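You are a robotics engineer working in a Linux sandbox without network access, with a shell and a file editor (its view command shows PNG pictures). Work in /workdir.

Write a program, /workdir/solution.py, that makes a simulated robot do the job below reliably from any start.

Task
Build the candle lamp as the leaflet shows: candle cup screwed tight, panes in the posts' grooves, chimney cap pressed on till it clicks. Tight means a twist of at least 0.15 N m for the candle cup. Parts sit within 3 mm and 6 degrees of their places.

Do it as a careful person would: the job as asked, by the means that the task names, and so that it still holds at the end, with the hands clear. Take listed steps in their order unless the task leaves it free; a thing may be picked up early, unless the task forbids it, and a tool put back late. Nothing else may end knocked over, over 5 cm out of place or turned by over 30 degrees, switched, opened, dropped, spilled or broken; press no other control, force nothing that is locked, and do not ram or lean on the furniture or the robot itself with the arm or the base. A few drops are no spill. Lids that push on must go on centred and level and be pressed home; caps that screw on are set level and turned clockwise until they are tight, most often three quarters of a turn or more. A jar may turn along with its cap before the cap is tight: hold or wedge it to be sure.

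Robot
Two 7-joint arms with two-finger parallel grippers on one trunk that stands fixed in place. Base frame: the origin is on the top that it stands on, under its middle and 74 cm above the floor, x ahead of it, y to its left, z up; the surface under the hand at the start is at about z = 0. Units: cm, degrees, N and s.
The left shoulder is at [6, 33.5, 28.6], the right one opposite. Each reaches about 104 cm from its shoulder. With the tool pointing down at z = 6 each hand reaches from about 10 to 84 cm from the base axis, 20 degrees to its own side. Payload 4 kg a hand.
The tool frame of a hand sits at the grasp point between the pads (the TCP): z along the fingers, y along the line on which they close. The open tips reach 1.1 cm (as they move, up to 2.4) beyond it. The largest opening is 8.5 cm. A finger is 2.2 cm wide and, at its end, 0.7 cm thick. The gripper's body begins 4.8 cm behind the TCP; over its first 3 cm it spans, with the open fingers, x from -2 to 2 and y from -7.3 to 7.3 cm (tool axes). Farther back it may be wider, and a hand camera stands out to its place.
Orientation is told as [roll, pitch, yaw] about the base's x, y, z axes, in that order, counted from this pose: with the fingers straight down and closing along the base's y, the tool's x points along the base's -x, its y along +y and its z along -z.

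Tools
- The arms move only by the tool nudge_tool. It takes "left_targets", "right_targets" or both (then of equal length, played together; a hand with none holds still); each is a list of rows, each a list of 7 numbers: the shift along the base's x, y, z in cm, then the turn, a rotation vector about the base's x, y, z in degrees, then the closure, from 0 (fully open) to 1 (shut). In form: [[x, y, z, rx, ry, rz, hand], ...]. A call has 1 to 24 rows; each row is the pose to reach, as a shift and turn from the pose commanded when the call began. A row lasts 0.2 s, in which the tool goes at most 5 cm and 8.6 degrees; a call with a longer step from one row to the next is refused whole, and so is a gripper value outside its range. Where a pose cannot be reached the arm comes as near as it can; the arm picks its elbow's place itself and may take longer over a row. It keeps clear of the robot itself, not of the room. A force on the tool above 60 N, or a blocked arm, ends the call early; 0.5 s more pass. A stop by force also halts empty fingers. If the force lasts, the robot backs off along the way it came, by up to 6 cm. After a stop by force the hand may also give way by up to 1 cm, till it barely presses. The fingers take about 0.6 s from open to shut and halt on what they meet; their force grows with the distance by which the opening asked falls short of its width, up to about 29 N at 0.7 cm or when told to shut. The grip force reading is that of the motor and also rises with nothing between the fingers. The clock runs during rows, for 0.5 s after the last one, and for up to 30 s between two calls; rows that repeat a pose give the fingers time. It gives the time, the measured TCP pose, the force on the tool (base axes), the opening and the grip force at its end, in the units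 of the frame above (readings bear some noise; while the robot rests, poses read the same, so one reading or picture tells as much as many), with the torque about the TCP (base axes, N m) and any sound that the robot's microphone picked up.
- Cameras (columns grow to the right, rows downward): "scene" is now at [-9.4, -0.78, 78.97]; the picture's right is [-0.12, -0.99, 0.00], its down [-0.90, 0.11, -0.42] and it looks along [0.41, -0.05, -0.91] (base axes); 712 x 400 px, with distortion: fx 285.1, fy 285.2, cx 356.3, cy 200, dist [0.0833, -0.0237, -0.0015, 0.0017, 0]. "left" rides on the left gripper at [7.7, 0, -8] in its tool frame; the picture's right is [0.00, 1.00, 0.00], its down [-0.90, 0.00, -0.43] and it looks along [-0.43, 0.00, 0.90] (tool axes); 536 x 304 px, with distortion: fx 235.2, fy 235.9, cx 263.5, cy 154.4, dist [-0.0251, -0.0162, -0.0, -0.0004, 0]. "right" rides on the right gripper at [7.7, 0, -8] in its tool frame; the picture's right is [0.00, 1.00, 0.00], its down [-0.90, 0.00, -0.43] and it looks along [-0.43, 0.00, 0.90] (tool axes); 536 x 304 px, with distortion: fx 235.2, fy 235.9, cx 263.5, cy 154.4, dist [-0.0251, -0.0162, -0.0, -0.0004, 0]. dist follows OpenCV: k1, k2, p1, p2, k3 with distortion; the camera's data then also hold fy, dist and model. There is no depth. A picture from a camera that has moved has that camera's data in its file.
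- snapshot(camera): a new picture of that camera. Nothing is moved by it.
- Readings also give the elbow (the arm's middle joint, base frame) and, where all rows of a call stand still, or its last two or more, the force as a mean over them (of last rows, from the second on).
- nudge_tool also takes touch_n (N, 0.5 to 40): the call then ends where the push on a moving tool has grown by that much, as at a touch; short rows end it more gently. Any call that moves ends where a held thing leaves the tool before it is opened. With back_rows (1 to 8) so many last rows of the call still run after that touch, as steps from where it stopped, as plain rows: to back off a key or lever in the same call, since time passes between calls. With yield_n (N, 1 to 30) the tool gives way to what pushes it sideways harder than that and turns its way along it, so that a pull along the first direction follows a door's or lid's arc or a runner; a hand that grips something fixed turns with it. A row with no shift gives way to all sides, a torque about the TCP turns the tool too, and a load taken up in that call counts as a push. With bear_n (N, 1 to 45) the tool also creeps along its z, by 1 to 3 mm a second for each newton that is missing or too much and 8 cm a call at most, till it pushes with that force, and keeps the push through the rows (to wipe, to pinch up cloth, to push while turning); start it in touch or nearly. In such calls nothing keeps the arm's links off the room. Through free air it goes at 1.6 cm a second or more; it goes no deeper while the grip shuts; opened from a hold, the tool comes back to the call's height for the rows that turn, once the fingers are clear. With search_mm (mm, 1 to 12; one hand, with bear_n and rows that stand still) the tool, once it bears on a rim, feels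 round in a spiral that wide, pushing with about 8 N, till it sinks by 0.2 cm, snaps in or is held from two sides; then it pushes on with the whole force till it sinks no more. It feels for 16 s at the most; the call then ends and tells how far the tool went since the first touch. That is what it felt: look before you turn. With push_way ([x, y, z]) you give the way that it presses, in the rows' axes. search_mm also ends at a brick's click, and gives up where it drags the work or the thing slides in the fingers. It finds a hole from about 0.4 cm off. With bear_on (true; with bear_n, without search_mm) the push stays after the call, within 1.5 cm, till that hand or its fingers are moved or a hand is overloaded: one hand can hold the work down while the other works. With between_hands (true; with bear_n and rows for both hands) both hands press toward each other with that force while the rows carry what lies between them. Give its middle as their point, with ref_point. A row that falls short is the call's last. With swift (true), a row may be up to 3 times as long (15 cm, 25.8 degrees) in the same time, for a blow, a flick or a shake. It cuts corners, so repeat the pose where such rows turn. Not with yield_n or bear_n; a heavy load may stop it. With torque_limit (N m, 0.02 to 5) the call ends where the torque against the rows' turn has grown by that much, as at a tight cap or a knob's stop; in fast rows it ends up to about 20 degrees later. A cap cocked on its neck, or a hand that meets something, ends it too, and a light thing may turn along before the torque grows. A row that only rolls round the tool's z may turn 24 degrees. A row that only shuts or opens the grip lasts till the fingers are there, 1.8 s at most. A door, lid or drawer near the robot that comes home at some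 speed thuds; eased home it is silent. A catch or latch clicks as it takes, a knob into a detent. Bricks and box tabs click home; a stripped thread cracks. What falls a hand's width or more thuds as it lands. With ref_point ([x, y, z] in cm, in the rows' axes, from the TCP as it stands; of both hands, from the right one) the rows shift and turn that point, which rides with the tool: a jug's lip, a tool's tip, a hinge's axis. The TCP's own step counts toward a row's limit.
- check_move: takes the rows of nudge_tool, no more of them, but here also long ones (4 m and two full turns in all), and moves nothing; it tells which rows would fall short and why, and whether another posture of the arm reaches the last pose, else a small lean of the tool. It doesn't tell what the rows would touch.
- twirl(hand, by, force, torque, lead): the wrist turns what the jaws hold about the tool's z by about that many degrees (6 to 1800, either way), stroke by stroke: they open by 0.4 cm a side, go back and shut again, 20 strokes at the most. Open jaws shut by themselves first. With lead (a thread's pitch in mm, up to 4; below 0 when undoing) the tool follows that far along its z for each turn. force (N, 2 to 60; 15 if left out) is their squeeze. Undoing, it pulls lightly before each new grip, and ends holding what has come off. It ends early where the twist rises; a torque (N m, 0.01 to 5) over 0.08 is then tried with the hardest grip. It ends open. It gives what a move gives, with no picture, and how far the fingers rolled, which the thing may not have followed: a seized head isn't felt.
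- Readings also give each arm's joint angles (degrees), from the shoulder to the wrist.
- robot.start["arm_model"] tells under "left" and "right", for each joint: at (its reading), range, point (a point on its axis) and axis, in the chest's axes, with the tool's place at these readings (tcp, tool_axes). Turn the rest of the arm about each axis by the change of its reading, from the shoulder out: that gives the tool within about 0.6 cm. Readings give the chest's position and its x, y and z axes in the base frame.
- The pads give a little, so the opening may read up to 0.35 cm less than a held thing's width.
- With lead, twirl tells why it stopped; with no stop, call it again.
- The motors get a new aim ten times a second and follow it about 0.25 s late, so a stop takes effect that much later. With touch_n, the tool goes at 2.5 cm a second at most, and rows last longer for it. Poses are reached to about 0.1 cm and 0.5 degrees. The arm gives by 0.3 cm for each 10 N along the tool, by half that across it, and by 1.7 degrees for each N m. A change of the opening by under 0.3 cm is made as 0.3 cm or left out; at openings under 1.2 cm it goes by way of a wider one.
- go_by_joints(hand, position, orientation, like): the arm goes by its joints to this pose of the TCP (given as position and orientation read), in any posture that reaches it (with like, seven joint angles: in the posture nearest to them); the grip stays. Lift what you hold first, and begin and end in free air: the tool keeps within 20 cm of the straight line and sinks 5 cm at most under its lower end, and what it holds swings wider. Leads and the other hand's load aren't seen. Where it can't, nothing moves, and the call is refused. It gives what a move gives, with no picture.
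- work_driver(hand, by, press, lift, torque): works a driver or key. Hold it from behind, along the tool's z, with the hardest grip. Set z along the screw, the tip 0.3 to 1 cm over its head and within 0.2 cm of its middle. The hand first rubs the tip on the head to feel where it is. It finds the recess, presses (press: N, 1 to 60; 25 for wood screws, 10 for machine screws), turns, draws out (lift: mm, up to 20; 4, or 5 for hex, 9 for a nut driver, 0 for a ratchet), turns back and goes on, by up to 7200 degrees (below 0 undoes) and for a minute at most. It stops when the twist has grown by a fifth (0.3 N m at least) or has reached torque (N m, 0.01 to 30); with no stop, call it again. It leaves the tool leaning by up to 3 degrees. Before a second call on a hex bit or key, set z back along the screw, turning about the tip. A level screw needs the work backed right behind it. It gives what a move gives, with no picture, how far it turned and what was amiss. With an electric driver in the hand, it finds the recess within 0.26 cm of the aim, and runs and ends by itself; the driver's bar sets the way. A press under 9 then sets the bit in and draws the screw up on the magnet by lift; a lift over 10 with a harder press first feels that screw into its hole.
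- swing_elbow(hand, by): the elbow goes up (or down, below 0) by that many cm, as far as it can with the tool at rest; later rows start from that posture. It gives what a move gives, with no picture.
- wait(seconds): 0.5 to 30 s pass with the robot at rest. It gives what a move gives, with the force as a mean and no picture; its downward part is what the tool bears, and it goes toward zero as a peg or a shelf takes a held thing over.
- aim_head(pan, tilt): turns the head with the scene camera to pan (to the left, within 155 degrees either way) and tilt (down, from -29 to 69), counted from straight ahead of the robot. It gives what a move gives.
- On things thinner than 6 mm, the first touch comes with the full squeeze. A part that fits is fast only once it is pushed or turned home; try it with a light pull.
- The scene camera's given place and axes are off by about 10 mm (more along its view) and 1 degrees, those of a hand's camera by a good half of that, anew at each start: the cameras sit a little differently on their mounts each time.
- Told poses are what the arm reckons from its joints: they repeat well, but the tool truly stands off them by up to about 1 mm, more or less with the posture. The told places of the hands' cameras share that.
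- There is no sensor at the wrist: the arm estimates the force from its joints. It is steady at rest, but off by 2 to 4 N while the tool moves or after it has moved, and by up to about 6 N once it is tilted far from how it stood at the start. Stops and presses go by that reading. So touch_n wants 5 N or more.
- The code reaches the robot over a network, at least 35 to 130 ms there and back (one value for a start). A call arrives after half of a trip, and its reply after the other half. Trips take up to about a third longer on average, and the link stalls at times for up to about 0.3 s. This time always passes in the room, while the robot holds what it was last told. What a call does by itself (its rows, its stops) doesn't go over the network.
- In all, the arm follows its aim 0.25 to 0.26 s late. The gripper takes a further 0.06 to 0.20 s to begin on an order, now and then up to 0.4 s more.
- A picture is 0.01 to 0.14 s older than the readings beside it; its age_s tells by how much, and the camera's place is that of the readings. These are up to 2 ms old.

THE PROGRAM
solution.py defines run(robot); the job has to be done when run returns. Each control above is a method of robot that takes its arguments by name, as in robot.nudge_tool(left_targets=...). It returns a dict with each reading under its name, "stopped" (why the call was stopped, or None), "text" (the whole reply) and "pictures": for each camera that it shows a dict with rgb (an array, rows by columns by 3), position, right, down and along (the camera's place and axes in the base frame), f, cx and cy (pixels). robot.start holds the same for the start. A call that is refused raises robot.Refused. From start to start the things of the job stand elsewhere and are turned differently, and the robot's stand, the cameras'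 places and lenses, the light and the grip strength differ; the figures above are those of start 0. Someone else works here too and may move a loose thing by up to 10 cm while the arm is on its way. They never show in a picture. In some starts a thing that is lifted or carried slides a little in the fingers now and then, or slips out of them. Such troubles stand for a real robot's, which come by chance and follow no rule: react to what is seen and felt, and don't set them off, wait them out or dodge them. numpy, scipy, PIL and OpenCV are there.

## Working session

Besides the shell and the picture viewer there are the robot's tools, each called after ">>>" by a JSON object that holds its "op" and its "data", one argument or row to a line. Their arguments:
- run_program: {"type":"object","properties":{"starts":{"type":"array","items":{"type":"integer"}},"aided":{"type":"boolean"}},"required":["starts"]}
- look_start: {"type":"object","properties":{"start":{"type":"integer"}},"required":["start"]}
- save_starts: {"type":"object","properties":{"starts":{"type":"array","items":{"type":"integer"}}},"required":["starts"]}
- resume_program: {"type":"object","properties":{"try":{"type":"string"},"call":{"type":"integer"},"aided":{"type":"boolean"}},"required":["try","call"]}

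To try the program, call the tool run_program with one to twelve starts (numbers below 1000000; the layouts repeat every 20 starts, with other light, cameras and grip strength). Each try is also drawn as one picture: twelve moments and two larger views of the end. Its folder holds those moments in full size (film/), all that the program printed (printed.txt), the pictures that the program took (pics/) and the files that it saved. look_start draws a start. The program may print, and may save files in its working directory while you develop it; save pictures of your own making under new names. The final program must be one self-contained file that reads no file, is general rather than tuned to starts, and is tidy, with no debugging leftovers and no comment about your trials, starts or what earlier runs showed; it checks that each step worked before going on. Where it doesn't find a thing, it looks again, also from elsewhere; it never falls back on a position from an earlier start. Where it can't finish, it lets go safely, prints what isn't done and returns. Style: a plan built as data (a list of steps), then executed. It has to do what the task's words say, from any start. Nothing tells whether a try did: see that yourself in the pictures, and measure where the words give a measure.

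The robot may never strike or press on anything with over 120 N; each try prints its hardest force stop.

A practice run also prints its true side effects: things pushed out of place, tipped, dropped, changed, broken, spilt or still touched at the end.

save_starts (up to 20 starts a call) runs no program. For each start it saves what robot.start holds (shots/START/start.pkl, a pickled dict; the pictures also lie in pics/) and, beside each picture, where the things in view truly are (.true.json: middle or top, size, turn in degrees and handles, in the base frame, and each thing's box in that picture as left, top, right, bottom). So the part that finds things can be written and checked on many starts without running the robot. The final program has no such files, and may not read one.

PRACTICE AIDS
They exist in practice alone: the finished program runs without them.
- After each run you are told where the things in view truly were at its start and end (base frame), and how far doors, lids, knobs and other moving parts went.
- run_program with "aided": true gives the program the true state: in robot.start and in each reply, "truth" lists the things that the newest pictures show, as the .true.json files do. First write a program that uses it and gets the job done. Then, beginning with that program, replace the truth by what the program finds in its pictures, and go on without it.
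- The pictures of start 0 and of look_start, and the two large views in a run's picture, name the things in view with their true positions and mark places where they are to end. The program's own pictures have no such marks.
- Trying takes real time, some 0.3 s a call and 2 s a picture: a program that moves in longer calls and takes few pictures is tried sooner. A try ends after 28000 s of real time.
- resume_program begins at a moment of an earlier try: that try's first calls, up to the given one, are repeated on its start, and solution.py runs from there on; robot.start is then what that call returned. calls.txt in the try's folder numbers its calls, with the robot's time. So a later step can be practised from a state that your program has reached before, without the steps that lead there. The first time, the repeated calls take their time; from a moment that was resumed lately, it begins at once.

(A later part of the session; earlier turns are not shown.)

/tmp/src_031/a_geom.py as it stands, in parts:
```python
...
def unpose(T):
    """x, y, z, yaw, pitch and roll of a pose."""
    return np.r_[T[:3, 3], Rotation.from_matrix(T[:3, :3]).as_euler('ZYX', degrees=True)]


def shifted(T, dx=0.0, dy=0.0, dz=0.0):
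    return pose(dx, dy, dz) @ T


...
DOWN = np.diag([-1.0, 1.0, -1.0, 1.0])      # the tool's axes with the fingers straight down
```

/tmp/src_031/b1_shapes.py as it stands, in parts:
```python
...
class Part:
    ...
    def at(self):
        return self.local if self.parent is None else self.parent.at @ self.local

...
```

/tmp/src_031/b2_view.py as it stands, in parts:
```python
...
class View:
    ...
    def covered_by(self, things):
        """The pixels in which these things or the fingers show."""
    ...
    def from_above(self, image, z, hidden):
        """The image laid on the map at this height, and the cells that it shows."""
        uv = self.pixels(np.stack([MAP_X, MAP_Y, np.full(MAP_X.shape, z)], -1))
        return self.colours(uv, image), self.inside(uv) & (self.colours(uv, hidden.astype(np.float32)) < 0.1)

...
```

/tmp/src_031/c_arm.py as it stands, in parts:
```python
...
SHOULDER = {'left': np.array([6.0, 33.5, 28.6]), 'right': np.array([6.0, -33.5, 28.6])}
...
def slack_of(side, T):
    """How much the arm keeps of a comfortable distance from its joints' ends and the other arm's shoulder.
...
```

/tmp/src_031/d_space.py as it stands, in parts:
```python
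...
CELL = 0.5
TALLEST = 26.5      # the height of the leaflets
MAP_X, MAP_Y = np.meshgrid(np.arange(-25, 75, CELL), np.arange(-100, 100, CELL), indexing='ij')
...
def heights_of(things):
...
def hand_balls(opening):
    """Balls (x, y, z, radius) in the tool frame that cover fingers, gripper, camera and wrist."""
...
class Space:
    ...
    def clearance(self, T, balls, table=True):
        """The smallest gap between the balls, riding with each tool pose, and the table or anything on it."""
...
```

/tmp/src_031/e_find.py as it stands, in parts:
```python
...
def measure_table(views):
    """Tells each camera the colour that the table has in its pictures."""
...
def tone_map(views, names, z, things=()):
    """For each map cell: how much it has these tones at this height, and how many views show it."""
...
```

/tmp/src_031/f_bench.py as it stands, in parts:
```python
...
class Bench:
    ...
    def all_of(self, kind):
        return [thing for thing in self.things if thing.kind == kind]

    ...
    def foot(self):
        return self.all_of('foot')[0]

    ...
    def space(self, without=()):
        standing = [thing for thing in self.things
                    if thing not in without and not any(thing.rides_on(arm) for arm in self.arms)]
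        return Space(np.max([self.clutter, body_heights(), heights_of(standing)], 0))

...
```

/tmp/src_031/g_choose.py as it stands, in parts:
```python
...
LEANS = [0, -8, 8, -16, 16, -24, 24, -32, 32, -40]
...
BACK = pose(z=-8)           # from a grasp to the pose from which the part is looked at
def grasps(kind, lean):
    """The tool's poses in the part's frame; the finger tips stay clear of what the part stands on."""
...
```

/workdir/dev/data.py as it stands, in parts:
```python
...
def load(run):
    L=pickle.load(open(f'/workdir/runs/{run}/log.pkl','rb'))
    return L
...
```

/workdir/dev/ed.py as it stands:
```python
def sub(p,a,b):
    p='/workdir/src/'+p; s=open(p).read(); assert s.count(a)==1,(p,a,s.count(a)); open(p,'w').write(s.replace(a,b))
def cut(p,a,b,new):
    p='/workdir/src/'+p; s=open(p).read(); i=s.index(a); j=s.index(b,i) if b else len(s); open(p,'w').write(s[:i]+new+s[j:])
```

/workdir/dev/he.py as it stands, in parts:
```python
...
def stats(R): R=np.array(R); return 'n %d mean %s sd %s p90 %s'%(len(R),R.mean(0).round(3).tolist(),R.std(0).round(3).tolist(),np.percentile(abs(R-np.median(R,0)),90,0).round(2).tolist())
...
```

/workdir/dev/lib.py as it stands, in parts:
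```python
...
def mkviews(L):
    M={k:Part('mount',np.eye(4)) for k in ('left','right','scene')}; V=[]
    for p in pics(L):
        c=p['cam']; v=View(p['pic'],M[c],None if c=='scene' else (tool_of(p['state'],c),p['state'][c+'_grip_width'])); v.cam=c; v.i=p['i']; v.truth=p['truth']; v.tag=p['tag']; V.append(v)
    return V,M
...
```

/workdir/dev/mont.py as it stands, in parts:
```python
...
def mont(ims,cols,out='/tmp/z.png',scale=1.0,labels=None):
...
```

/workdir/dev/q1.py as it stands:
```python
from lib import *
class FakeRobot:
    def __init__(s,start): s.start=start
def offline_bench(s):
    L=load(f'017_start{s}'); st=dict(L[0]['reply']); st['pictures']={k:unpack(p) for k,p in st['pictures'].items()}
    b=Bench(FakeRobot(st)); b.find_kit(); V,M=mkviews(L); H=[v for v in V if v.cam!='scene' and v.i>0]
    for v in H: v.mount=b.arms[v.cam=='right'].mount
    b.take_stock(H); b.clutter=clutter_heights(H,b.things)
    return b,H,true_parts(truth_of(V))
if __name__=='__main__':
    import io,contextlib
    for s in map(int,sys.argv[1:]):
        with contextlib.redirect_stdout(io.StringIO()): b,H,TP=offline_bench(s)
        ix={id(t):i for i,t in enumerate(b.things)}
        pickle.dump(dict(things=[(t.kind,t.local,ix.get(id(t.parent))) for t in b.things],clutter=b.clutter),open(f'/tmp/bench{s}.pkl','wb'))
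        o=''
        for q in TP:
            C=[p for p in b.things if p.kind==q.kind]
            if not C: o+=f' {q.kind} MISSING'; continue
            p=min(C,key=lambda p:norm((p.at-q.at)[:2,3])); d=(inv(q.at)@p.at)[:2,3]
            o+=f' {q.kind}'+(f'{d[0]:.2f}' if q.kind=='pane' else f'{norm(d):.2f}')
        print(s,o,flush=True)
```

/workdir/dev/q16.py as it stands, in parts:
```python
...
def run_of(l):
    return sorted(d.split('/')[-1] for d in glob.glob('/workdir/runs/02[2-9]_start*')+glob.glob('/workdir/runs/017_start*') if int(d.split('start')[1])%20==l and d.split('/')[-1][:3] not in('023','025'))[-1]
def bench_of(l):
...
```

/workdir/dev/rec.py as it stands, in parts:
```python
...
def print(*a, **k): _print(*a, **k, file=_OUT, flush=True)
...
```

View /workdir/runs/031_start76/film.png

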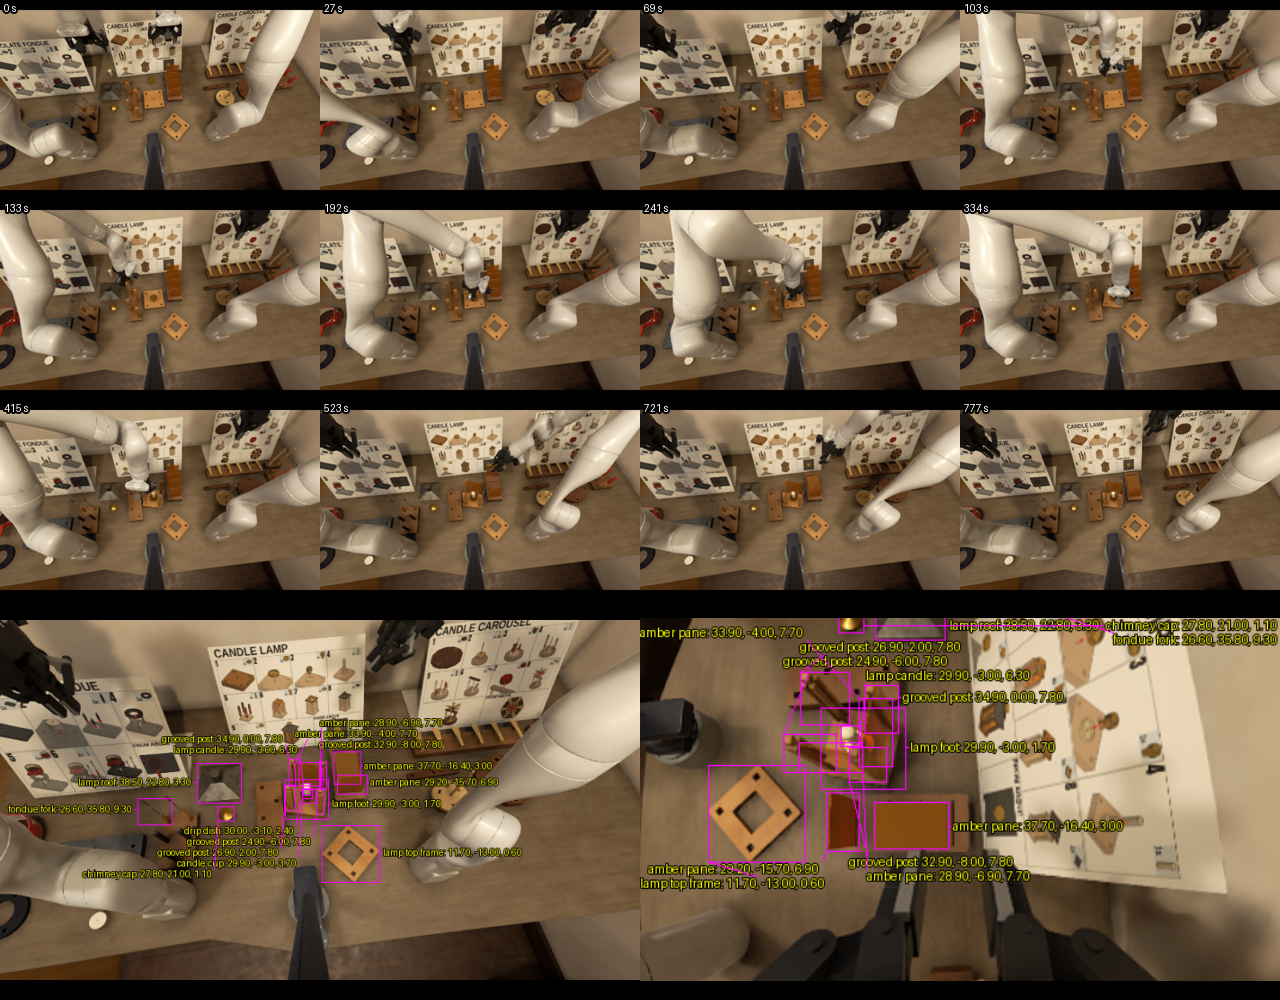

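```bash
cd /workdir/dev && cat ../runs/024_start36/printed.txt | tail -5; grep -A12 "^pane 4" ../runs/024_start36/out.txt; cat > q18.py <<'EOF'
from q16 import *
b=bench_of(16)
i=(MAP_X[:,0]>=42)&(MAP_X[:,0]<=60)
print(MAP_X[i,0][::2])
for y in range(-26,-5,2): print(y,b.clutter[i,int((y+100)/CELL)][::2].round(0))
p=max(b.all_of('pane'),key=lambda p:p.at[0,3]); sp=b.space([p]); B=hand_balls(2.5)
for lean in LEANS:
  for g in grasps('pane',lean):
    T=p.at@g; o=[]
    for U in (T,T@BACK,shifted(T,dz=3),shifted(T,dz=9)):
        gaps=np.array([sp.clearance(U[None],B[k:k+1],table=False)[0] for k in range(len(B))]); o.append('%.1f(%s)'%(gaps.min(),B[gaps.argmin(),:3].round(0)))
    print(lean,round(unpose(T@DOWN)[3]),*o,[slack_of(s,T).round(1) for s in SHOULDER])
EOF
python q18.py; sed -n '/^def clutter_heights/,/^def [a-z]/p' ../src/e_find.py
```

```text
pane 4 in the grooves left 17.8 [ 44.16 -16.37  11.13  87.38   0.    -1.19] 505.8
   sight pane rack 0.62 [-0.   -0.    0.08]
   grip 0.29
   held 0.7 [0.24 0.02]
   sight foot 0.46 [ 0.04  0.03 -0.14]
   poke [0.03 0.02 0.03] [0.3 2.4 2.6]
     aim [0. 0.] got [0.06 0.05]
   sight foot 0.44 [-0.02 -0.08  0.55]
   placed 0.88 [ 0.   -0.01 -0.   -0.   -0.23  0.24]
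top frame on the posts left 0.0 [ 14.86 -10.23   2.49 131.29   0.     0.  ] 540.0
   sight frame 0.91 [-0.09 -0.02 -0.02]
   grip 3.07
   held 0.83 [0.01 0.01]
[42. 43. 44. 45. 46. 47. 48. 49. 50. 51. 52. 53. 54. 55. 56. 57. 58. 59. 60.]
-26 [0. 0. 0. 0. 0. 0. 0. 0. 0. 0. 0. 0. 0. 0. 0. 0. 0. 0. 0.]
-24 [0. 0. 0. 0. 0. 0. 0. 0. 0. 0. 0. 0. 0. 0. 0. 0. 2. 4. 8.]
-22 [ 0.  0.  0.  0.  0.  0.  0.  0.  2.  4.  8. 10. 14. 16. 20. 22. 26. 26. 26.]
-20 [ 0.  0.  0.  0.  0.  0.  0.  0. 18.  3.  6.  9. 12. 15. 18. 21. 24. 26. 26.]
-18 [ 0.  0.  0.  0.  0.  0.  0.  0. 18. 18. 18. 18.  0.  0. 18.  2.  4.  8. 10.]
-16 [ 0.  0.  0.  0.  0.  0.  0.  0. 18. 18. 18.  0. 18. 18. 18.  3.  6.  9. 12.]
-14 [ 0.  0.  0.  0.  0.  0.  0.  0. 18. 18. 18. 18. 18.  3.  6.  9. 12. 15. 18.]
-12 [ 0.  0.  0.  0.  0.  0.  0.  0.  2.  4.  8. 10. 14. 16. 20. 22. 26. 26. 26.]
-10 [ 0.  0.  0.  0.  0.  0.  0.  0.  2.  4.  8. 10. 14. 16. 20. 22. 26. 26. 26.]
-8 [ 0.  0.  0.  0.  0.  0.  0.  0.  3.  6.  9. 12. 15. 18. 21. 24. 26. 26. 26.]
-6 [ 0.  0.  0.  0.  0.  0.  0.  0.  3.  6.  9. 12. 15. 18. 21. 24. 26. 26. 26.]
0 87 -1.2([ 0. -5. -7.]) 3.1([-0. -2.  1.]) 0.3([ 0. -4. -5.]) 3.2([-0. -2.  1.]) [np.float64(1.0), np.float64(1.0)]
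0 -93 -1.2([ 0.  5. -7.]) 3.1([-0.  2.  1.]) 0.3([ 0.  4. -5.]) 3.2([-0.  2.  1.]) [np.float64(0.8), np.float64(1.0)]
-8 87 -1.2([ 0. -5. -7.]) 2.8([ 0. -2.  1.]) 0.3([ 0. -4. -5.]) 3.2([ 0. -2.  1.]) [np.float64(1.0), np.float64(1.0)]
-8 -93 -1.2([ 0.  5. -7.]) 3.0([0. 2. 1.]) 0.3([ 0.  4. -5.]) 3.2([0. 2. 1.]) [np.float64(1.0), np.float64(1.0)]
8 87 -1.2([ 0. -5. -7.]) 3.0([-0. -2.  1.]) 0.3([ 0. -4. -5.]) 3.2([-0. -2.  1.]) [np.float64(1.0), np.float64(1.0)]
8 -93 -1.2([ 0.  5. -7.]) 2.8([-0.  2.  1.]) 0.3([ 0.  4. -5.]) 3.2([-0.  2.  1.]) [np.float64(0.7), np.float64(1.0)]
-16 88 -1.3([ 0. -5. -7.]) 2.6([ 0. -2.  1.]) 0.2([ 0. -4. -5.]) 3.2([ 0. -2.  1.]) [np.float64(1.0), np.float64(1.0)]
-16 -93 -1.3([ 0.  5. -7.]) 3.0([-0.  2.  1.]) 0.2([ 0.  4. -5.]) 3.2([0. 2. 1.]) [np.float64(1.0), np.float64(1.0)]
16 87 -1.3([ 0. -5. -7.]) 3.0([-0. -2.  1.]) 0.2([ 0. -4. -5.]) 3.2([-0. -2.  1.]) [np.float64(1.0), np.float64(0.8)]
16 -92 -1.3([ 0.  5. -7.]) 2.6([-0.  2.  1.]) 0.2([ 0.  4. -5.]) 3.2([-0.  2.  1.]) [np.float64(0.7), np.float64(1.0)]
-24 88 -1.9([ 0. -5. -7.]) 2.5([ 0. -2.  1.]) -0.3([ 0. -4. -5.]) 3.2([ 0. -2.  1.]) [np.float64(-0.7), np.float64(1.0)]
-24 -93 -1.4([ 0.  5. -7.]) 2.7([ 0.  3. -3.]) 0.0([ 0.  4. -5.]) 3.2([0. 2. 1.]) [np.float64(1.0), np.float64(1.0)]
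24 87 -1.4([ 0. -5. -7.]) 2.7([ 0. -3. -3.]) 0.0([ 0. -4. -5.]) 3.2([-0. -2.  1.]) [np.float64(1.0), np.float64(0.6)]
24 -92 -1.9([ 0.  5. -7.]) 2.5([-0.  2.  1.]) -0.3([ 0.  4. -5.]) 3.2([-0.  2.  1.]) [np.float64(-0.7), np.float64(1.0)]
-32 88 -1.4([ 0. -5. -7.]) 2.3([ 0. -3. -3.]) -0.6([ 0. -4. -5.]) 3.2([ 0. -2.  1.]) [np.float64(-0.9), np.float64(1.0)]
-32 -93 -1.4([ 0.  5. -7.]) 2.5([ 0.  3. -3.]) -0.2([ 0.  4. -5.]) 3.2([0. 2. 1.]) [np.float64(0.8), np.float64(1.0)]
32 87 -1.4([ 0. -5. -7.]) 2.5([ 0. -3. -3.]) -0.2([ 0. -4. -5.]) 3.2([-0. -2.  1.]) [np.float64(0.8), np.float64(0.5)]
32 -92 -1.4([ 0.  5. -7.]) 2.3([ 0.  3. -3.]) -0.6([ 0.  4. -5.]) 3.2([-0.  2.  1.]) [np.float64(-0.9), np.float64(1.0)]
-40 88 -1.2([ 0. -5. -7.]) 2.2([  8.   1. -10.]) -0.7([ 0. -4. -5.]) 3.2([ 0. -2.  1.]) [np.float64(-1.3), np.float64(1.0)]
-40 -94 -0.8([ 0.  5. -7.]) 2.9([ 0.  3. -3.]) -0.2([ 0.  4. -5.]) 3.2([0. 2. 1.]) [np.float64(0.8), np.float64(1.0)]
def clutter_heights(views, things):
    """A height map, on the safe side, of all that is on the table besides these things."""
    table, count = tone_map(views, ['table'], 0.5, things)
    explained = cv2.dilate(heights_of(things).astype(np.float32), np.ones((9, 9))) > 0
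    explained |= (cv2.dilate(body_heights().astype(np.float32), np.ones((9, 9))) > 0) | (MAP_X < 0)
    busy = cv2.morphologyEx(((table < 0.2) & ~explained).astype(np.uint8), cv2.MORPH_OPEN, np.ones((4, 4))) > 0
    white = busy & (MAP_X > 25) & (tone_map(views, ['white'], 0.5, things)[0] > 0.3)
    labels, stats = cv2.connectedComponentsWithStats(white.astype(np.uint8))[1:3]
    leaflets = np.maximum.accumulate((labels > 0) & (stats[labels, cv2.CC_STAT_AREA] * CELL ** 2 > 30), 0)
    heights = np.where(leaflets, np.minimum(3.0 * CELL * np.cumsum(leaflets, 0), TALLEST), 18.0 * busy)
    return np.where((count == 0) & ~explained, TALLEST, heights)
```

```bash
cd /workdir/dev && python - <<'EOF'
from ed import *
sub('e_find.py',"""    leaflets = np.maximum.accumulate((labels > 0) & (stats[labels, cv2.CC_STAT_AREA] * CELL ** 2 > 30), 0)
""","""    paper = ((labels > 0) & (stats[labels, cv2.CC_STAT_AREA] * CELL ** 2 > 30)).astype(np.uint8)
    leaflets = np.maximum.accumulate(cv2.morphologyEx(paper, cv2.MORPH_CLOSE, np.ones((1, 17))) > 0, 0)
""")
EOF
sed -i "s#glob.glob('/workdir/runs/02\[2-9\]_start\*')+glob.glob('/workdir/runs/017_start\*')#glob.glob('/workdir/runs/02[2-9]_start*')+glob.glob('/workdir/runs/03[01]_start*')+glob.glob('/workdir/runs/017_start*')#" q16.py; mkdir -p /tmp/oldlay; mv /tmp/lay*.pkl /tmp/oldlay/; (python q16.py 0 1 2 3 4 5 6 7 8 9 > /tmp/a.txt & python q16.py 10 11 12 13 14 15 16 17 18 19 > /tmp/b.txt; wait); cat /tmp/a.txt /tmp/b.txt
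```

```text
 0  di:l/0.0 cu:l/0.0 scr:l22/0 ca:l/0.0 po:l/0.0 po:l/0.0 po:l/0.0 po:l/0.0 pa:r/3.7 pa:r/0.4 pa:r/1.7 pa:l/0.1 fr:l/0.0 ro:r/0.0 ca:r-24/3.1 pr:r+0 16s
 1  di:r/0.0 cu:r/3.8 scr:r16/0 ca:l/0.0[slack-0.3][gap-1.2] po:l/0.0 po:l/0.0 po:l/0.0 po:l/0.0 pa:l/4.3 pa:l/0.0 pa:l/1.7 pa:l/0.0 fr:l/0.0 ro:l/0.2 ca:l-8/8.0[gap-0.2] pr:l+0 17s
 2  di:r-8/1.0[slack-0.1] cu:r-16/1.6 scr:l22/0 ca:l/0.0 po:l/0.0 po:l/0.0 po:l/0.0 po:l/0.0 pa:l/1.1 pa:l/4.2 pa:r-40/6.9 pa:l/0.0 fr:l/0.0 ro:l/0.2 ca:r-16/4.1 pr:r+0 17s
 3  di:l/0.0 cu:l/0.0 scr:l22/0 ca:r/0.0 po:l/0.0 po:l/0.0 po:l/0.0 po:l/0.0 pa:l/4.4 pa:l/0.0 pa:r/1.7 pa:r/0.2 fr:l/1.8 ro:l/0.0 ca:l/0.0 pr:l+0 15s
 4  di:r/0.3 cu:l/0.0 scr:l22/0 ca:l/0.0 po:l/0.0 po:l/0.0 po:l/0.0 po:l/0.0 pa:l/1.7 pa:r-8/5.6 pa:l/1.7 pa:l/0.1 fr:l/0.0 ro:r/0.2 ca:r-8/3.4 pr:r+0 16s
 5  di:r/1.4 cu:l/0.6 scr:r22/0 ca:r/0.0 po:l/0.0 po:r/0.0 po:l/0.0 po:r/0.1 pa:l/4.5 pa:l/0.0 pa:l/4.4 pa:l/0.0 fr:l/0.0 ro:l/0.3 ca:r/0.0 pr:r+0 24s
 6  di:l/0.0 cu:l/0.0 scr:l22/0 ca:l/1.0 po:l/0.0 po:l/0.0 po:l/0.0 po:l/0.7 pa:l/4.3 pa:l/2.0 pa:r/0.0 pa:l/0.8 fr:l/1.1 ro:r/0.0 ca:l/0.4 pr:l+0 16s
 7  di:l/0.0 cu:l-8/0.8 scr:l22/0 ca:r/1.2 po:l/0.0 po:l/0.0 po:l/0.0 po:l/0.0 pa:r/4.4 pa:r/0.2 pa:r/1.2 pa:l/0.2 fr:l/0.2 ro:r/0.0 ca:r-8/0.8 pr:r+0 16s
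 8  di:r/0.3 cu:l-8/0.8 scr:l22/0 ca:l/0.1 po:l/0.0 po:l/0.0 po:l/0.0 po:l/0.0 pa:r-8/2.7 pa:r/0.0 pa:l/1.1 pa:l/0.0 fr:l/0.7 ro:r/0.0 ca:l/0.0 pr:l+0 16s
 9  di:l/0.2 cu:l/0.0 scr:l22/0 ca:l/0.0 po:l/0.0 po:l/0.0 po:l/0.0 po:l/0.0 pa:l/4.4 pa:l/0.1 pa:l/2.1 pa:r/0.0 fr:l/0.4 ro:r/0.0 ca:l/1.0 pr:l+0 17s
10  di:r-8/1.2 cu:r/1.1 scr:r22/0 ca:r/19.7[gap-0.9][gap-0.9] po:r-32/5.2 po:r/0.0 po:r-8/1.0 po:l/1.1 pa:r/4.3 pa:r/0.2 pa:r/1.6 pa:r-16/2.9 fr:r-16/2.2 ro:r/0.0 ca:r/0.5 pr:r+0 16s
11  di:r-16/2.2 cu:r-24/3.8 scr:r22/0 ca:r/0.4 po:r/0.0 po:r/0.0 po:r-8/0.8 po:r/0.0 pa:r/1.3 pa:r/4.3 pa:r/0.5 pa:r/0.0 fr:r/0.7 ro:r/0.1 ca:r-40/6.7 pr:r+0 16s
12  di:l/0.0 cu:l/0.0 scr:l22/0 ca:r/0.2 po:l/0.0 po:l/0.0 po:l/0.0 po:l/0.0 pa:l/4.4 pa:l/0.0 pa:l/1.7 pa:r/0.0 fr:l/0.3 ro:r/0.0 ca:l/0.5 pr:l+0 15s
13  di:r-8/1.6 cu:r-8/1.2 scr:r22/0 ca:r/1.5 po:r/0.0 po:r-16/2.2 po:r/0.0 po:r-8/0.8 pa:r/1.8 pa:r/1.2 pa:r/4.3 pa:r/0.0 fr:r/0.7 ro:r/0.0 ca:r-32/3.2 pr:r+0 15s
14  di:r/0.2 cu:r/1.0 scr:l22/0[slack-0.1] ca:l/0.0 po:l/0.0 po:l/0.0 po:l/0.0 po:l/0.0 pa:l/4.4 pa:l/0.0 pa:l/1.7 pa:l/0.1 fr:l/0.0 ro:l/0.3 ca:r/0.0 pr:r+0 15s
15  di:r/0.2 cu:r/0.1 scr:l16/0 ca:l/0.4 po:l/0.0 po:l/0.0 po:l/0.0 po:l/0.0 pa:l/4.4 pa:l/0.0 pa:l/1.7 pa:l/0.1 fr:l/0.0 ro:l/0.1 ca:l/0.0 pr:l+0 24s
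16  di:l/0.0 cu:l/0.0 scr:l22/0 ca:l/2.5 po:l/0.0 po:l/0.0 po:l/0.0 po:l/0.0 pa:r-32/13.2 pa:l/1.7 pa:l-8/2.9 pa:l/0.0 fr:l/0.0 ro:r/0.2 ca:r/0.0 pr:r+0 16s
17  di:l/0.0 cu:l/0.0 scr:l22/0 ca:l+16/13.5[gap-1.4] po:l/0.0 po:l/0.0 po:l/0.0 po:l/0.0 pa:l/4.5 pa:r-16/4.2 pa:l/4.2 pa:l/0.0 fr:l/0.7 ro:r/0.0 ca:r/0.0 pr:r+0 16s
18  di:r+8/1.7 cu:r-8/1.4 scr:r11/8 ca:r-8/1.1 po:r-32/5.6 po:r/0.0 po:r-8/1.3 po:l+8/2.2 pa:r/5.2 pa:r/1.7 pa:r-8/1.0 pa:r-24/3.7 fr:r/0.7 ro:r/0.0 ca:r-24/3.0 pr:r+0 16s
19  di:l/2.7 cu:l-8/1.0 scr:l22/0 ca:l/0.7 po:l-8/0.9 po:l/0.0 po:l/0.0 po:l/0.4 pa:l/4.6 pa:l/1.7 pa:l/0.0 pa:l-16/3.1 fr:l-24/2.6 ro:l/0.0 ca:l-32/3.6 pr:l+0 16s
```

```bash
cd /workdir/dev && python q18.py | head -14; cat > q19.py <<'EOF'
from q16 import *
ims=[]
for l in map(int,sys.argv[1:]):
    b=bench_of(l); L=load(run_of(l)); V,M=mkviews(L); H=[v for v in V if v.cam!='scene' and v.i>0 and not v.tag]; measure_table(H)
    acc=[]
    for v in H:
        c,ok=v.from_above(v.rgb.astype(np.float32),.5,v.covered_by([])); acc.append(np.where(ok[...,None],c,np.nan))
    top=np.nan_to_num(np.nanmedian(acc,0)); h=cv2.applyColorMap((b.clutter*9.5).astype(np.uint8),cv2.COLORMAP_VIRIDIS)[...,::-1].copy(); h[heights_of(b.things)>0]=(255,0,0)
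    j=int((b.foot.at[1,3]+100)/CELL); s=np.s_[50:190,max(0,j-90):j+90]
    ims.append(cv2.resize(np.hstack([(255*(top[s].clip(0,255)/255)**.7).astype(np.uint8)[::-1,::-1],h[s][::-1,::-1]]),None,fx=2.6,fy=2.6,interpolation=cv2.INTER_NEAREST))
mont(ims,2,labels=sys.argv[1:])
EOF
python q19.py 16 2 10 17 1 11 2>/dev/null
```

```text
[42. 43. 44. 45. 46. 47. 48. 49. 50. 51. 52. 53. 54. 55. 56. 57. 58. 59. 60.]
-26 [0. 0. 0. 0. 0. 0. 0. 0. 0. 0. 0. 0. 0. 0. 0. 0. 0. 0. 0.]
-24 [ 0.  0.  0.  0.  0.  0.  0.  0.  0.  0.  0.  0.  3.  6.  9. 12. 15. 18. 21.]
-22 [ 0.  0.  0.  0.  0.  0.  0.  0.  0.  3.  6.  9. 12. 15. 18. 21. 24. 26. 26.]
-20 [ 0.  0.  0.  0.  0.  0.  0.  0.  0.  3.  6.  9. 12. 15. 18. 21. 24. 26. 26.]
-18 [ 0.  0.  0.  0.  0.  0.  0.  0. 18.  3.  6.  9. 12. 15. 18. 21. 24. 26. 26.]
-16 [ 0.  0.  0.  0.  0.  0.  0.  0. 18.  3.  6.  9. 12. 15. 18. 21. 24. 26. 26.]
-14 [ 0.  0.  0.  0.  0.  0.  0.  0. 18.  3.  6.  9. 12. 15. 18. 21. 24. 26. 26.]
-12 [ 0.  0.  0.  0.  0.  0.  0.  0.  2.  4.  8. 10. 14. 16. 20. 22. 26. 26. 26.]
-10 [ 0.  0.  0.  0.  0.  0.  0.  0.  2.  4.  8. 10. 14. 16. 20. 22. 26. 26. 26.]
-8 [ 0.  0.  0.  0.  0.  0.  0.  0.  2.  4.  8. 10. 14. 16. 20. 22. 26. 26. 26.]
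-6 [ 0.  0.  0.  0.  0.  0.  0.  0.  2.  4.  8. 10. 14. 16. 20. 22. 26. 26. 26.]
0 88 -1.2([ 0. -5. -7.]) 3.1([-0. -2.  1.]) 0.3([ 0. -4. -5.]) 3.2([-0. -2.  1.]) [np.float64(1.0), np.float64(1.0)]
0 -92 -1.2([ 0.  5. -7.]) 3.1([-0.  2.  1.]) 0.3([ 0.  4. -5.]) 3.2([-0.  2.  1.]) [np.float64(0.8), np.float64(1.0)]
```

View /tmp/z.png

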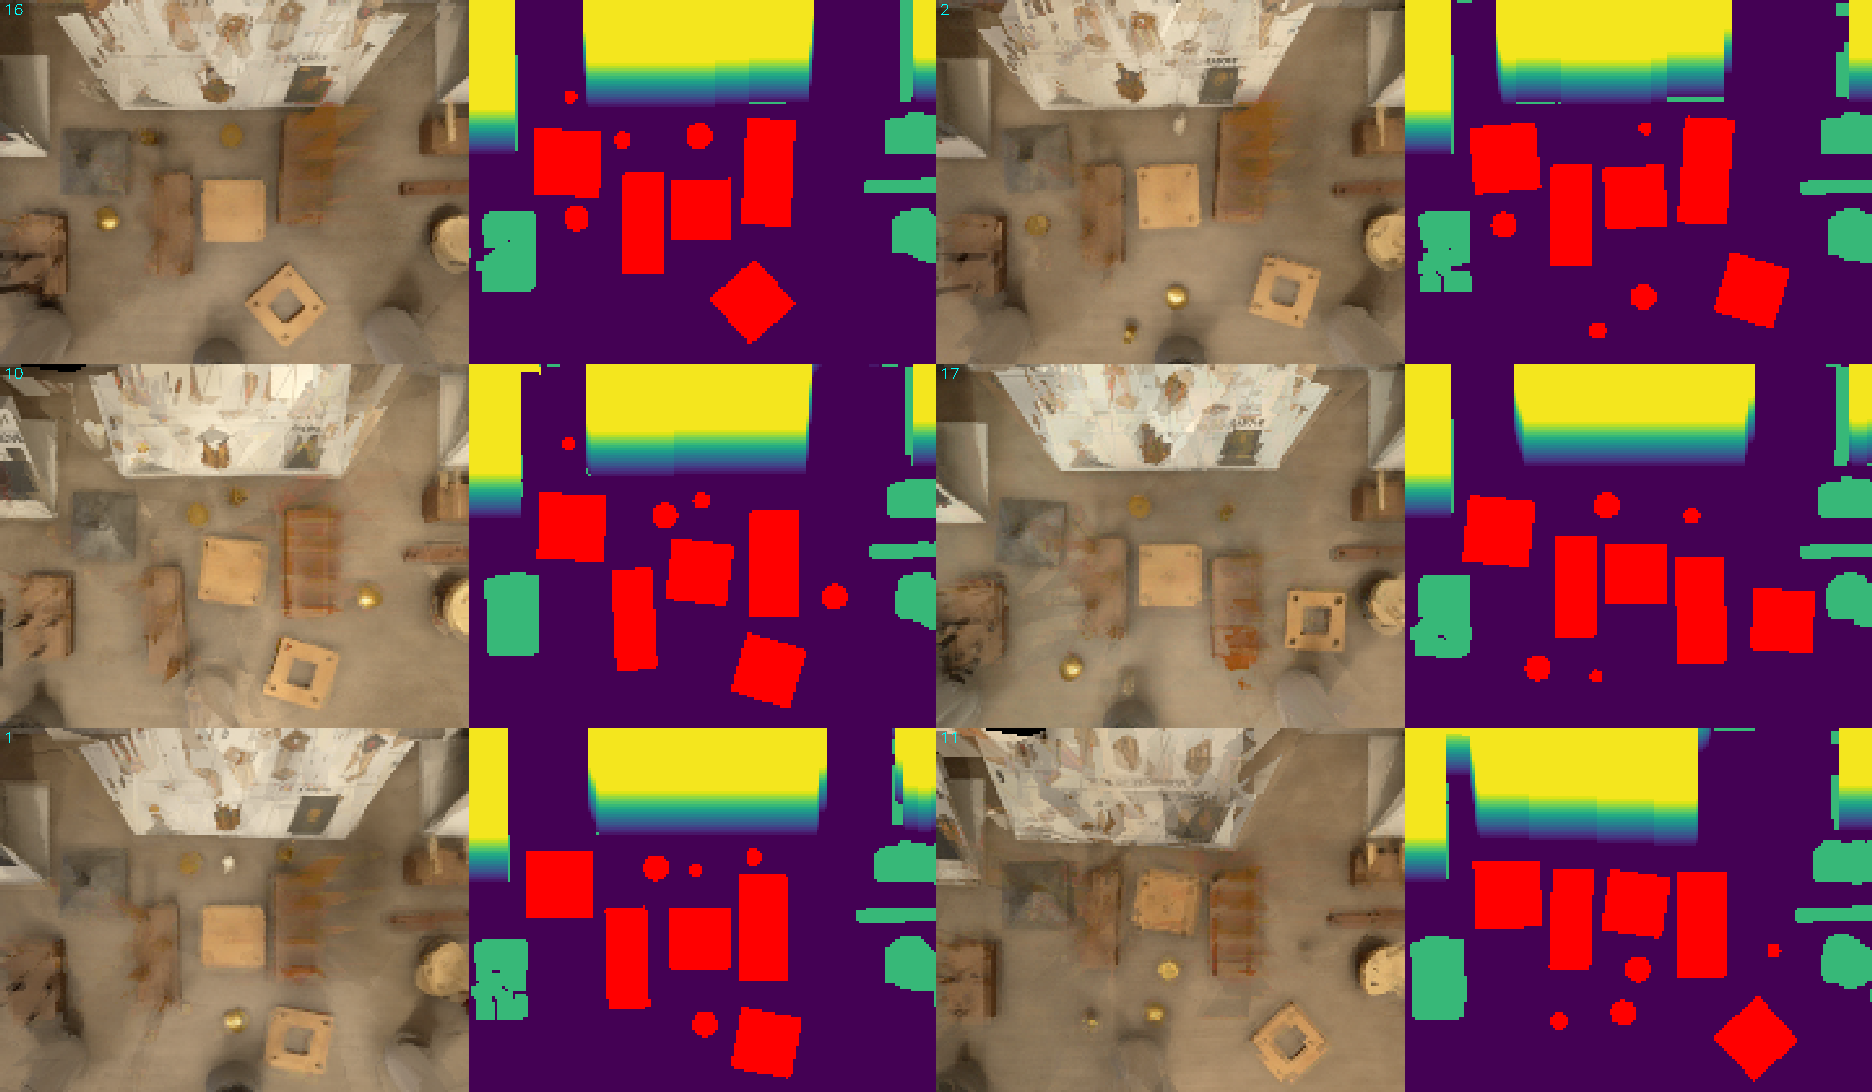

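```bash
cd /workdir/dev && python - <<'EOF'
from ed import *
cut('e_find.py',"    busy = cv2.morphologyEx(((table","    return np.where((count == 0)","""    busy = (table < 0.2) & ~explained
    white = solid_cells(busy) & (MAP_X > 25) & (tone_map(views, ['white'], 0.5, things)[0] > 0.3)
    labels, stats = cv2.connectedComponentsWithStats(white.astype(np.uint8))[1:3]
    paper = ((labels > 0) & (stats[labels, cv2.CC_STAT_AREA] * CELL ** 2 > 30)).astype(np.uint8)
    leaflets = np.maximum.accumulate(cv2.morphologyEx(paper, cv2.MORPH_CLOSE, np.ones((1, 17))) > 0, 0)
    heights = np.minimum(3.0 * CELL * np.cumsum(leaflets, 0), TALLEST) + 18.0 * solid_cells(busy & ~leaflets)
""")
sub('e_find.py',"def clutter_heights(","""def solid_cells(cells):
    \"\"\"These cells of the map without specks and slivers.\"\"\"
    return cv2.morphologyEx(cells.astype(np.uint8), cv2.MORPH_OPEN, np.ones((4, 4))) > 0


def clutter_heights(""")
EOF
rm /tmp/lay*.pkl; (python q16.py 0 1 2 3 4 5 6 7 8 9 > /tmp/a.txt & python q16.py 10 11 12 13 14 15 16 17 18 19 > /tmp/b.txt; wait); cat /tmp/a.txt /tmp/b.txt; cat ../src/e_find.py
```

```text
 0  di:l/0.0 cu:l/0.0 scr:l22/0 ca:l/0.0 po:l/0.0 po:l/0.0 po:l/0.0 po:l/0.0 pa:r/3.7 pa:r/0.4 pa:r/1.7 pa:l/0.1 fr:l/0.0 ro:r/0.0 ca:r-24/3.1 pr:r+0 17s
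 1  di:r/0.0 cu:r/3.8 scr:r16/0 ca:l/0.0[slack-0.3][gap-1.2] po:l/0.0 po:l/0.0 po:l/0.0 po:l/0.0 pa:l/4.3 pa:l/0.0 pa:l/1.7 pa:l/0.0 fr:l/0.0 ro:l/0.2 ca:l-8/8.0[gap-0.2] pr:l+0 18s
 2  di:r-8/1.0[slack-0.1] cu:r-16/1.6 scr:l22/0 ca:l/0.0 po:l/0.0 po:l/0.0 po:l/0.0 po:l/0.0 pa:l/1.1 pa:l/1.9 pa:l/4.2 pa:l/0.0 fr:l/0.0 ro:l/0.2 ca:r-16/4.1 pr:r+0 18s
 3  di:l/0.0 cu:l/0.0 scr:l22/0 ca:r/0.0 po:l/0.0 po:l/0.0 po:l/0.0 po:l/0.0 pa:l/4.4 pa:l/0.0 pa:r/1.7 pa:r/0.2 fr:l/1.8 ro:l/0.0 ca:l/0.0 pr:l+0 18s
 4  di:r/0.3 cu:l/0.0 scr:l22/0 ca:l/0.0 po:l/0.0 po:l/0.0 po:l/0.0 po:l/0.0 pa:l/1.7 pa:r-8/5.6 pa:l/1.7 pa:l/0.1 fr:l/0.0 ro:r/0.2 ca:r-8/3.4 pr:r+0 17s
 5  di:r/1.4 cu:l/0.6 scr:r22/0 ca:r/0.0 po:l/0.0 po:r/0.0 po:l/0.0 po:r/0.1 pa:l/4.5 pa:l/0.0 pa:l/4.4 pa:l/0.0 fr:l/0.0 ro:l/0.3 ca:r/0.0 pr:r+0 26s
 6  di:l/0.0 cu:l/0.0 scr:l22/0 ca:l/1.0 po:l/0.0 po:l/0.0 po:l/0.0 po:l/0.7 pa:l/4.3 pa:l/2.0 pa:r/0.0 pa:l/0.8 fr:l/1.1 ro:r/0.0 ca:l/0.4 pr:l+0 17s
 7  di:l/0.0 cu:l-8/0.8 scr:l22/0 ca:r/1.2 po:l/0.0 po:l/0.0 po:l/0.0 po:l/0.0 pa:r/4.4 pa:r/0.2 pa:r/1.2 pa:l/0.2 fr:l/0.2 ro:r/0.0 ca:r-8/0.8 pr:r+0 17s
 8  di:r/0.3 cu:l-8/0.8 scr:l22/0 ca:l/0.1 po:l/0.0 po:l/0.0 po:l/0.0 po:l/0.0 pa:r-8/2.7 pa:r/0.0 pa:l/1.1 pa:l/0.0 fr:l/0.7 ro:r/0.0 ca:l/0.0 pr:l+0 18s
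 9  di:l/0.2 cu:l/0.0 scr:l22/0 ca:l/0.0 po:l/0.0 po:l/0.0 po:l/0.0 po:l/0.0 pa:l/4.4 pa:l/0.1 pa:l/2.1 pa:r/0.0 fr:l/0.4 ro:r/0.0 ca:l/1.0 pr:l+0 17s
10  di:r-8/1.2 cu:r/1.1 scr:r22/0 ca:r-8/16.0[gap-0.8][gap-0.6] po:r-32/5.2 po:r/0.0 po:r-8/1.0 po:l/1.1 pa:r/4.3 pa:r/0.2 pa:r/1.6 pa:r-16/2.9 fr:r-16/2.2 ro:r/0.0 ca:r/0.5 pr:r+0 18s
11  di:r-16/2.2 cu:r-24/3.8 scr:r22/0 ca:r/0.4 po:r/0.0 po:r/0.0 po:r-8/0.8 po:r/0.0 pa:r/1.3 pa:r/4.3 pa:r/0.5 pa:r/0.0 fr:r/0.7 ro:r/0.1 ca:r-40/6.7 pr:r+0 18s
12  di:l/0.0 cu:l/0.0 scr:l22/0 ca:r/0.2 po:l/0.0 po:l/0.0 po:l/0.0 po:l/0.0 pa:l/4.4 pa:l/0.0 pa:l/1.7 pa:r/0.0 fr:l/0.3 ro:r/0.0 ca:l/0.5 pr:l+0 18s
13  di:r-8/1.6 cu:r-8/1.2 scr:r22/0 ca:r/1.5 po:r/0.0 po:r-16/2.2 po:r/0.0 po:r-8/0.8 pa:r/1.8 pa:r/1.2 pa:r/4.3 pa:r/0.0 fr:r/0.7 ro:r/0.0 ca:r-32/3.2 pr:r+0 18s
14  di:r/0.2 cu:r/1.0 scr:l22/0[slack-0.1] ca:l/0.0 po:l/0.0 po:l/0.0 po:l/0.0 po:l/0.0 pa:l/4.4 pa:l/0.0 pa:l/1.7 pa:l/0.1 fr:l/0.0 ro:l/0.3 ca:r/0.0 pr:r+0 17s
15  di:r/0.2 cu:r/0.1 scr:l16/0 ca:l/0.4 po:l/0.0 po:l/0.0 po:l/0.0 po:l/0.0 pa:l/4.4 pa:l/0.0 pa:l/1.7 pa:l/0.1 fr:l/0.0 ro:l/0.1 ca:l/0.0 pr:l+0 27s
16  di:l/0.0 cu:l/0.0 scr:l22/0 ca:l/2.5 po:l/0.0 po:l/0.0 po:l/0.0 po:l/0.0 pa:l/1.7 pa:r/1.8 pa:l-8/2.9 pa:l/0.0 fr:l/0.0 ro:r/0.2 ca:r/0.0 pr:r+0 17s
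17  di:l/0.0 cu:l/0.0 scr:l22/0 ca:l+16/13.5[gap-1.4] po:l/0.0 po:l/0.0 po:l/0.0 po:l/0.0 pa:l/4.5 pa:r-16/4.2 pa:l/4.2 pa:l/0.0 fr:l/0.7 ro:r/0.0 ca:r/0.0 pr:r+0 18s
18  di:r+8/1.7 cu:r-8/1.4 scr:r11/8 ca:r-8/1.1 po:r-32/5.6 po:r/0.0 po:r-8/1.3 po:l+8/2.2 pa:r/5.2 pa:r/1.7 pa:r-8/1.0 pa:r-24/3.7 fr:r/0.7 ro:r/0.0 ca:r-24/3.0 pr:r+0 17s
19  di:l/2.7 cu:l-8/1.0 scr:l22/0 ca:l/0.7 po:l-8/0.9 po:l/0.0 po:l/0.0 po:l/0.4 pa:l/4.6 pa:l/1.7 pa:l/0.0 pa:l-16/3.1 fr:l-24/2.6 ro:l/0.0 ca:l-32/3.6 pr:l+0 17s


# ---------------------------------------------------------------- finding the parts

TONES = {       # the least and the most brightness, redness and yellowness, against the table's
    'wood': ((-0.35, 0.085, 0.19), (0.8, 0.25, 0.45)),
    'rack': ((-1.3, 0.05, -0.1), (0.22, 0.8, 1.5)),
    'brass': ((-1.3, -0.2, 0.4), (1.3, 0.25, 1.3)),
    'gleam': ((0.5, -0.4, -0.1), (1.5, 0.12, 1.3)),
    'white': ((0.32, -0.3, -0.2), (1.5, 0.0, 0.12)),
    'grey': ((-1.1, -0.2, -0.35), (0.35, -0.035, 0.0)),
    'table': ((-1.1, -0.045, -0.1), (0.42, 0.055, 0.13)),
}
LOOKS = {       # tones, the height at which they are looked for, outline there, symmetry
    'foot': (['wood'], 2.0, ring(11.4, 11.4, 0), 90),
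    'frame': (['wood'], 1.2, ring(11.4, 11.4, 0), 90),
    'post rack': (['rack'], 2.4, ring(19, 7.5, 0), 180),
    'pane rack': (['rack'], 2.8, ring(20, 9, 0), 180),
    'roof': (['grey'], 1.0, ring(12.4, 12.4, 0), 90),
    'candle': (['white'], 4.3, circle(2.0, 0), 0),
    'cap': (['brass', 'gleam'], 1.3, circle(4.4, 0), 0),
    'dish': (['brass', 'gleam'], 0.7, circle(4.5, 0), 0),
    'cup': (['brass', 'gleam'], 2.6, circle(2.7, 0), 0),
}


def likeness(tones, names):
    """From 0 to 1: how much each pixel has one of these tones."""
    soft = np.array([0.15, 0.03, 0.05], np.float32)
    return np.max([np.clip(np.minimum(tones - TONES[name][0], TONES[name][1] - tones) / soft + 0.5, 0, 1).prod(-1)
                   for name in names], 0).astype(np.float32)


def measure_table(views):
    """Tells each camera the colour that the table has in its pictures."""
    for mount in {view.mount for view in views}:
        samples = []
        for view in views:
            if view.mount is mount:
                image, seen = view.from_above(view.rgb.astype(np.float32), 0, view.covered_by([]))
                samples.append(image[seen & (MAP_X > 2) & (MAP_X < 45)])
        samples = np.vstack(samples)
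        hues = tones_of(samples, np.median(samples, 0))[:, 1:] / [0.02, 0.04]
        close = norm(hues[::len(hues) // 100 + 1, None] - hues) < 1
        mount.table = np.median(samples[close[close.sum(1).argmax()]], 0)


def tone_map(views, names, z, things=()):
    """For each map cell: how much it has these tones at this height, and how many views show it."""
    total, count = np.zeros(MAP_X.shape, np.float32), np.zeros(MAP_X.shape, np.float32)
    for view in views:
        image, seen = view.from_above(likeness(view.tones, names), z, view.covered_by(list(things)))
        total, count = total + image * seen, count + seen
    return total / (count + 0.2), count


def stencil(outline, yaw, middle):
    """A filter that gives the mean within an outline less that around it; its middle has a weight of its own."""
    size = int((norm(outline).max() + 1.5) / CELL)
    grid = np.stack(np.meshgrid(*[np.arange(-size, size + 1) * CELL] * 2, indexing='ij'), -1)
    outline = carry(pose(yaw=yaw), outline)[:, :2]
    way = unit(np.roll(outline, -1, 0) - outline)
    beyond = ((grid[..., None, :] - outline) * np.c_[way[:, 1], -way[:, 0]]).sum(-1).max(-1)
    within = np.where(beyond < -3.3, middle, 1.0) * (beyond < -0.1)
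    around = (beyond > 0.3) & (beyond < 1.4)
    return (within / within.clip(0).sum() - 0.7 * around / around.sum()).astype(np.float32)


def candidates(views, kind, things, region, count=4, level=0.0):
    """The spots in the region at which the tones best suit such a part standing at this level, with their merits."""
    names, z, outline, symmetry = LOOKS[kind]
    tones = tone_map(views, names, level + z, things)[0]
    yaws = np.arange(0, symmetry, 7.5) if symmetry else [0.0]
    middle = {'foot': 5.0, 'frame': -3.0}.get(kind, 1.0)
    merits = np.array([cv2.filter2D(tones, -1, stencil(outline, yaw, middle)) for yaw in yaws]) * region
    for _ in range(count):
        k, i, j = np.unravel_index(merits.argmax(), merits.shape)
        if merits[k, i, j] > 0.25:
            yield pose(MAP_X[i, j], MAP_Y[i, j], 0, yaws[k]), float(merits[k, i, j])
        merits[:, np.hypot(MAP_X - MAP_X[i, j], MAP_Y - MAP_Y[i, j]) < norm(outline).min() + 1] = 0


def on_table(kind, doubt):
    """How unsure the pose of a part is that stands on the table."""
    return [doubt, doubt, 0, 10 * doubt if LOOKS[kind][3] else 0, 0, 0]


def relocate(views, part, others, group, region, doubt=0.4):
    """Puts the part, with the group that it carries, where the views show it standing. False if they do not."""
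    best, found, old = 0.25, None, part.local
    symmetry = LOOKS[part.kind][3]
    rival, lead = {'dish': ('cap', -0.1), 'cap': ('dish', 0.1)}.get(part.kind, (None, 0))
    top = ([part] + [thing for kind in ('frame', 'roof') for thing in group if thing.kind == kind])[-1]
    spots = list(candidates(views, top.kind, others, region, level=top.at[2, 3]))
    for where, merit in spots + [(old, 0.5)] * (part.kind == 'foot' and len(group) > 1):
        if merit ** 0.5 < best:
            continue
        turned = wrap(unpose(where)[3] - unpose(old)[3], symmetry or 360)
        part.local = pose(*where[:3, 3], unpose(old)[3] + turned)
        share = fit(views, others + group, {part: on_table(part.kind, doubt)})
        if share * merit ** 0.5 > best:
            double = Part(rival, where)
            if not rival or share > fit(views, others + [double], {double: on_table(rival, doubt)}) + lead:
                best, found = share * merit ** 0.5, part.local
                print('  found',part.kind,found[:2,3],round(merit,2),round(share,2)) #DEV
    part.local = old if found is None else found
    return found is not None


def find(views, kind, things, region, doubt=0.4):
    """The part of this kind that stands in the region, followed by what it holds; empty if there is none."""
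    part = Part(kind, np.eye(4))
    held, places = RACKED.get(kind, (None, []))
    group = [part] + [Part(held, place, part) for place in places]
    return group if relocate(views, part, things, group, region, doubt) else []


def turn_post(views, things, post):
    """Turns a post so that its grooves lie where the views so far show a dark line. True if that changed it."""
    lines = np.stack(np.broadcast_arrays(0.91, np.linspace(-0.7, 0.7, 15)[:, None], np.arange(3.0, 12.1)), -1)
    for quarter, dips in enumerate(post.dips):
        points = carry(post.at @ pose(yaw=90 * quarter), lines)
        for view in views:
            sight = unit((inv(post.at @ pose(0, 0, 8, 90 * quarter)) @ view.at)[:2, 3])
            seen = view.sees(points[2::5].reshape(-1, 3), things).reshape(3, -1).all(0)
            if sight[0] > 0.5 and seen.sum() >= 3:
                grey = np.log(view.colours(view.pixels(points)).sum(-1).clip(0) + 20)[:, seen]
                banks = np.minimum(np.maximum.accumulate(grey, 0), np.maximum.accumulate(grey[::-1], 0)[::-1])
                dips.append(np.median((banks - grey)[4:11].max(0)))
    darkness = np.array([np.mean(np.minimum(dips + [0.15], 0.4)) for dips in post.dips])
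    print('   grooves', darkness, [len(d) for d in post.dips]) #DEV
    quarters = (darkness + np.roll(darkness, -1)).argmax()
    post.local, post.dips = post.local @ pose(yaw=90 * quarters), post.dips[quarters:] + post.dips[:quarters]
    return quarters != 0


def calibrate(views, plates):
    """Finds how the hands' cameras truly sit, from the corners of square plates that many views show."""
    sightings = []
    for plate in plates:
        corners = plate.shape.corners[0]
        for view in views:
            copy = Part(plate.kind, plate.at)
            if view.sees(carry(plate.at, corners), []).mean() > 0.7:
                if fit([view], [copy], {copy: [1.0, 1.0, 0.8, 3, 0, 0]}) > 0.55:
                    sightings.append((view, plate, corners, view.pixels(corners, copy.at)))
    mounts = list({view.mount: None for view in views})
    first = [plate.local for plate in plates]

    def misses(x):
        for k, mount in enumerate(mounts):
            mount.local = pose(*x[6 * k:6 * k + 6])
        for plate, start, (dx, dy, yaw) in zip(plates, first, x[6 * len(mounts):].reshape(-1, 3)):
            plate.local = start @ pose(dx, dy, 0, yaw)
        return np.concatenate([(view.pixels(corners, plate.at) - uv).ravel() for view, plate, corners, uv in sightings]
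                              + [x[:6 * len(mounts)] * 2, x * 0.01])

    misses(least_squares(misses, np.zeros(6 * len(mounts) + 3 * len(plates)), loss='soft_l1').x)


def solid_cells(cells):
    """These cells of the map without specks and slivers."""
    return cv2.morphologyEx(cells.astype(np.uint8), cv2.MORPH_OPEN, np.ones((4, 4))) > 0


def clutter_heights(views, things):
    """A height map, on the safe side, of all that is on the table besides these things."""
    table, count = tone_map(views, ['table'], 0.5, things)
    explained = cv2.dilate(heights_of(things).astype(np.float32), np.ones((9, 9))) > 0
    explained |= (cv2.dilate(body_heights().astype(np.float32), np.ones((9, 9))) > 0) | (MAP_X < 0)
    busy = (table < 0.2) & ~explained
    white = solid_cells(busy) & (MAP_X > 25) & (tone_map(views, ['white'], 0.5, things)[0] > 0.3)
    labels, stats = cv2.connectedComponentsWithStats(white.astype(np.uint8))[1:3]
    paper = ((labels > 0) & (stats[labels, cv2.CC_STAT_AREA] * CELL ** 2 > 30)).astype(np.uint8)
    leaflets = np.maximum.accumulate(cv2.morphologyEx(paper, cv2.MORPH_CLOSE, np.ones((1, 17))) > 0, 0)
    heights = np.minimum(3.0 * CELL * np.cumsum(leaflets, 0), TALLEST) + 18.0 * solid_cells(busy & ~leaflets)
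    return np.where((count == 0) & ~explained, TALLEST, heights)
```

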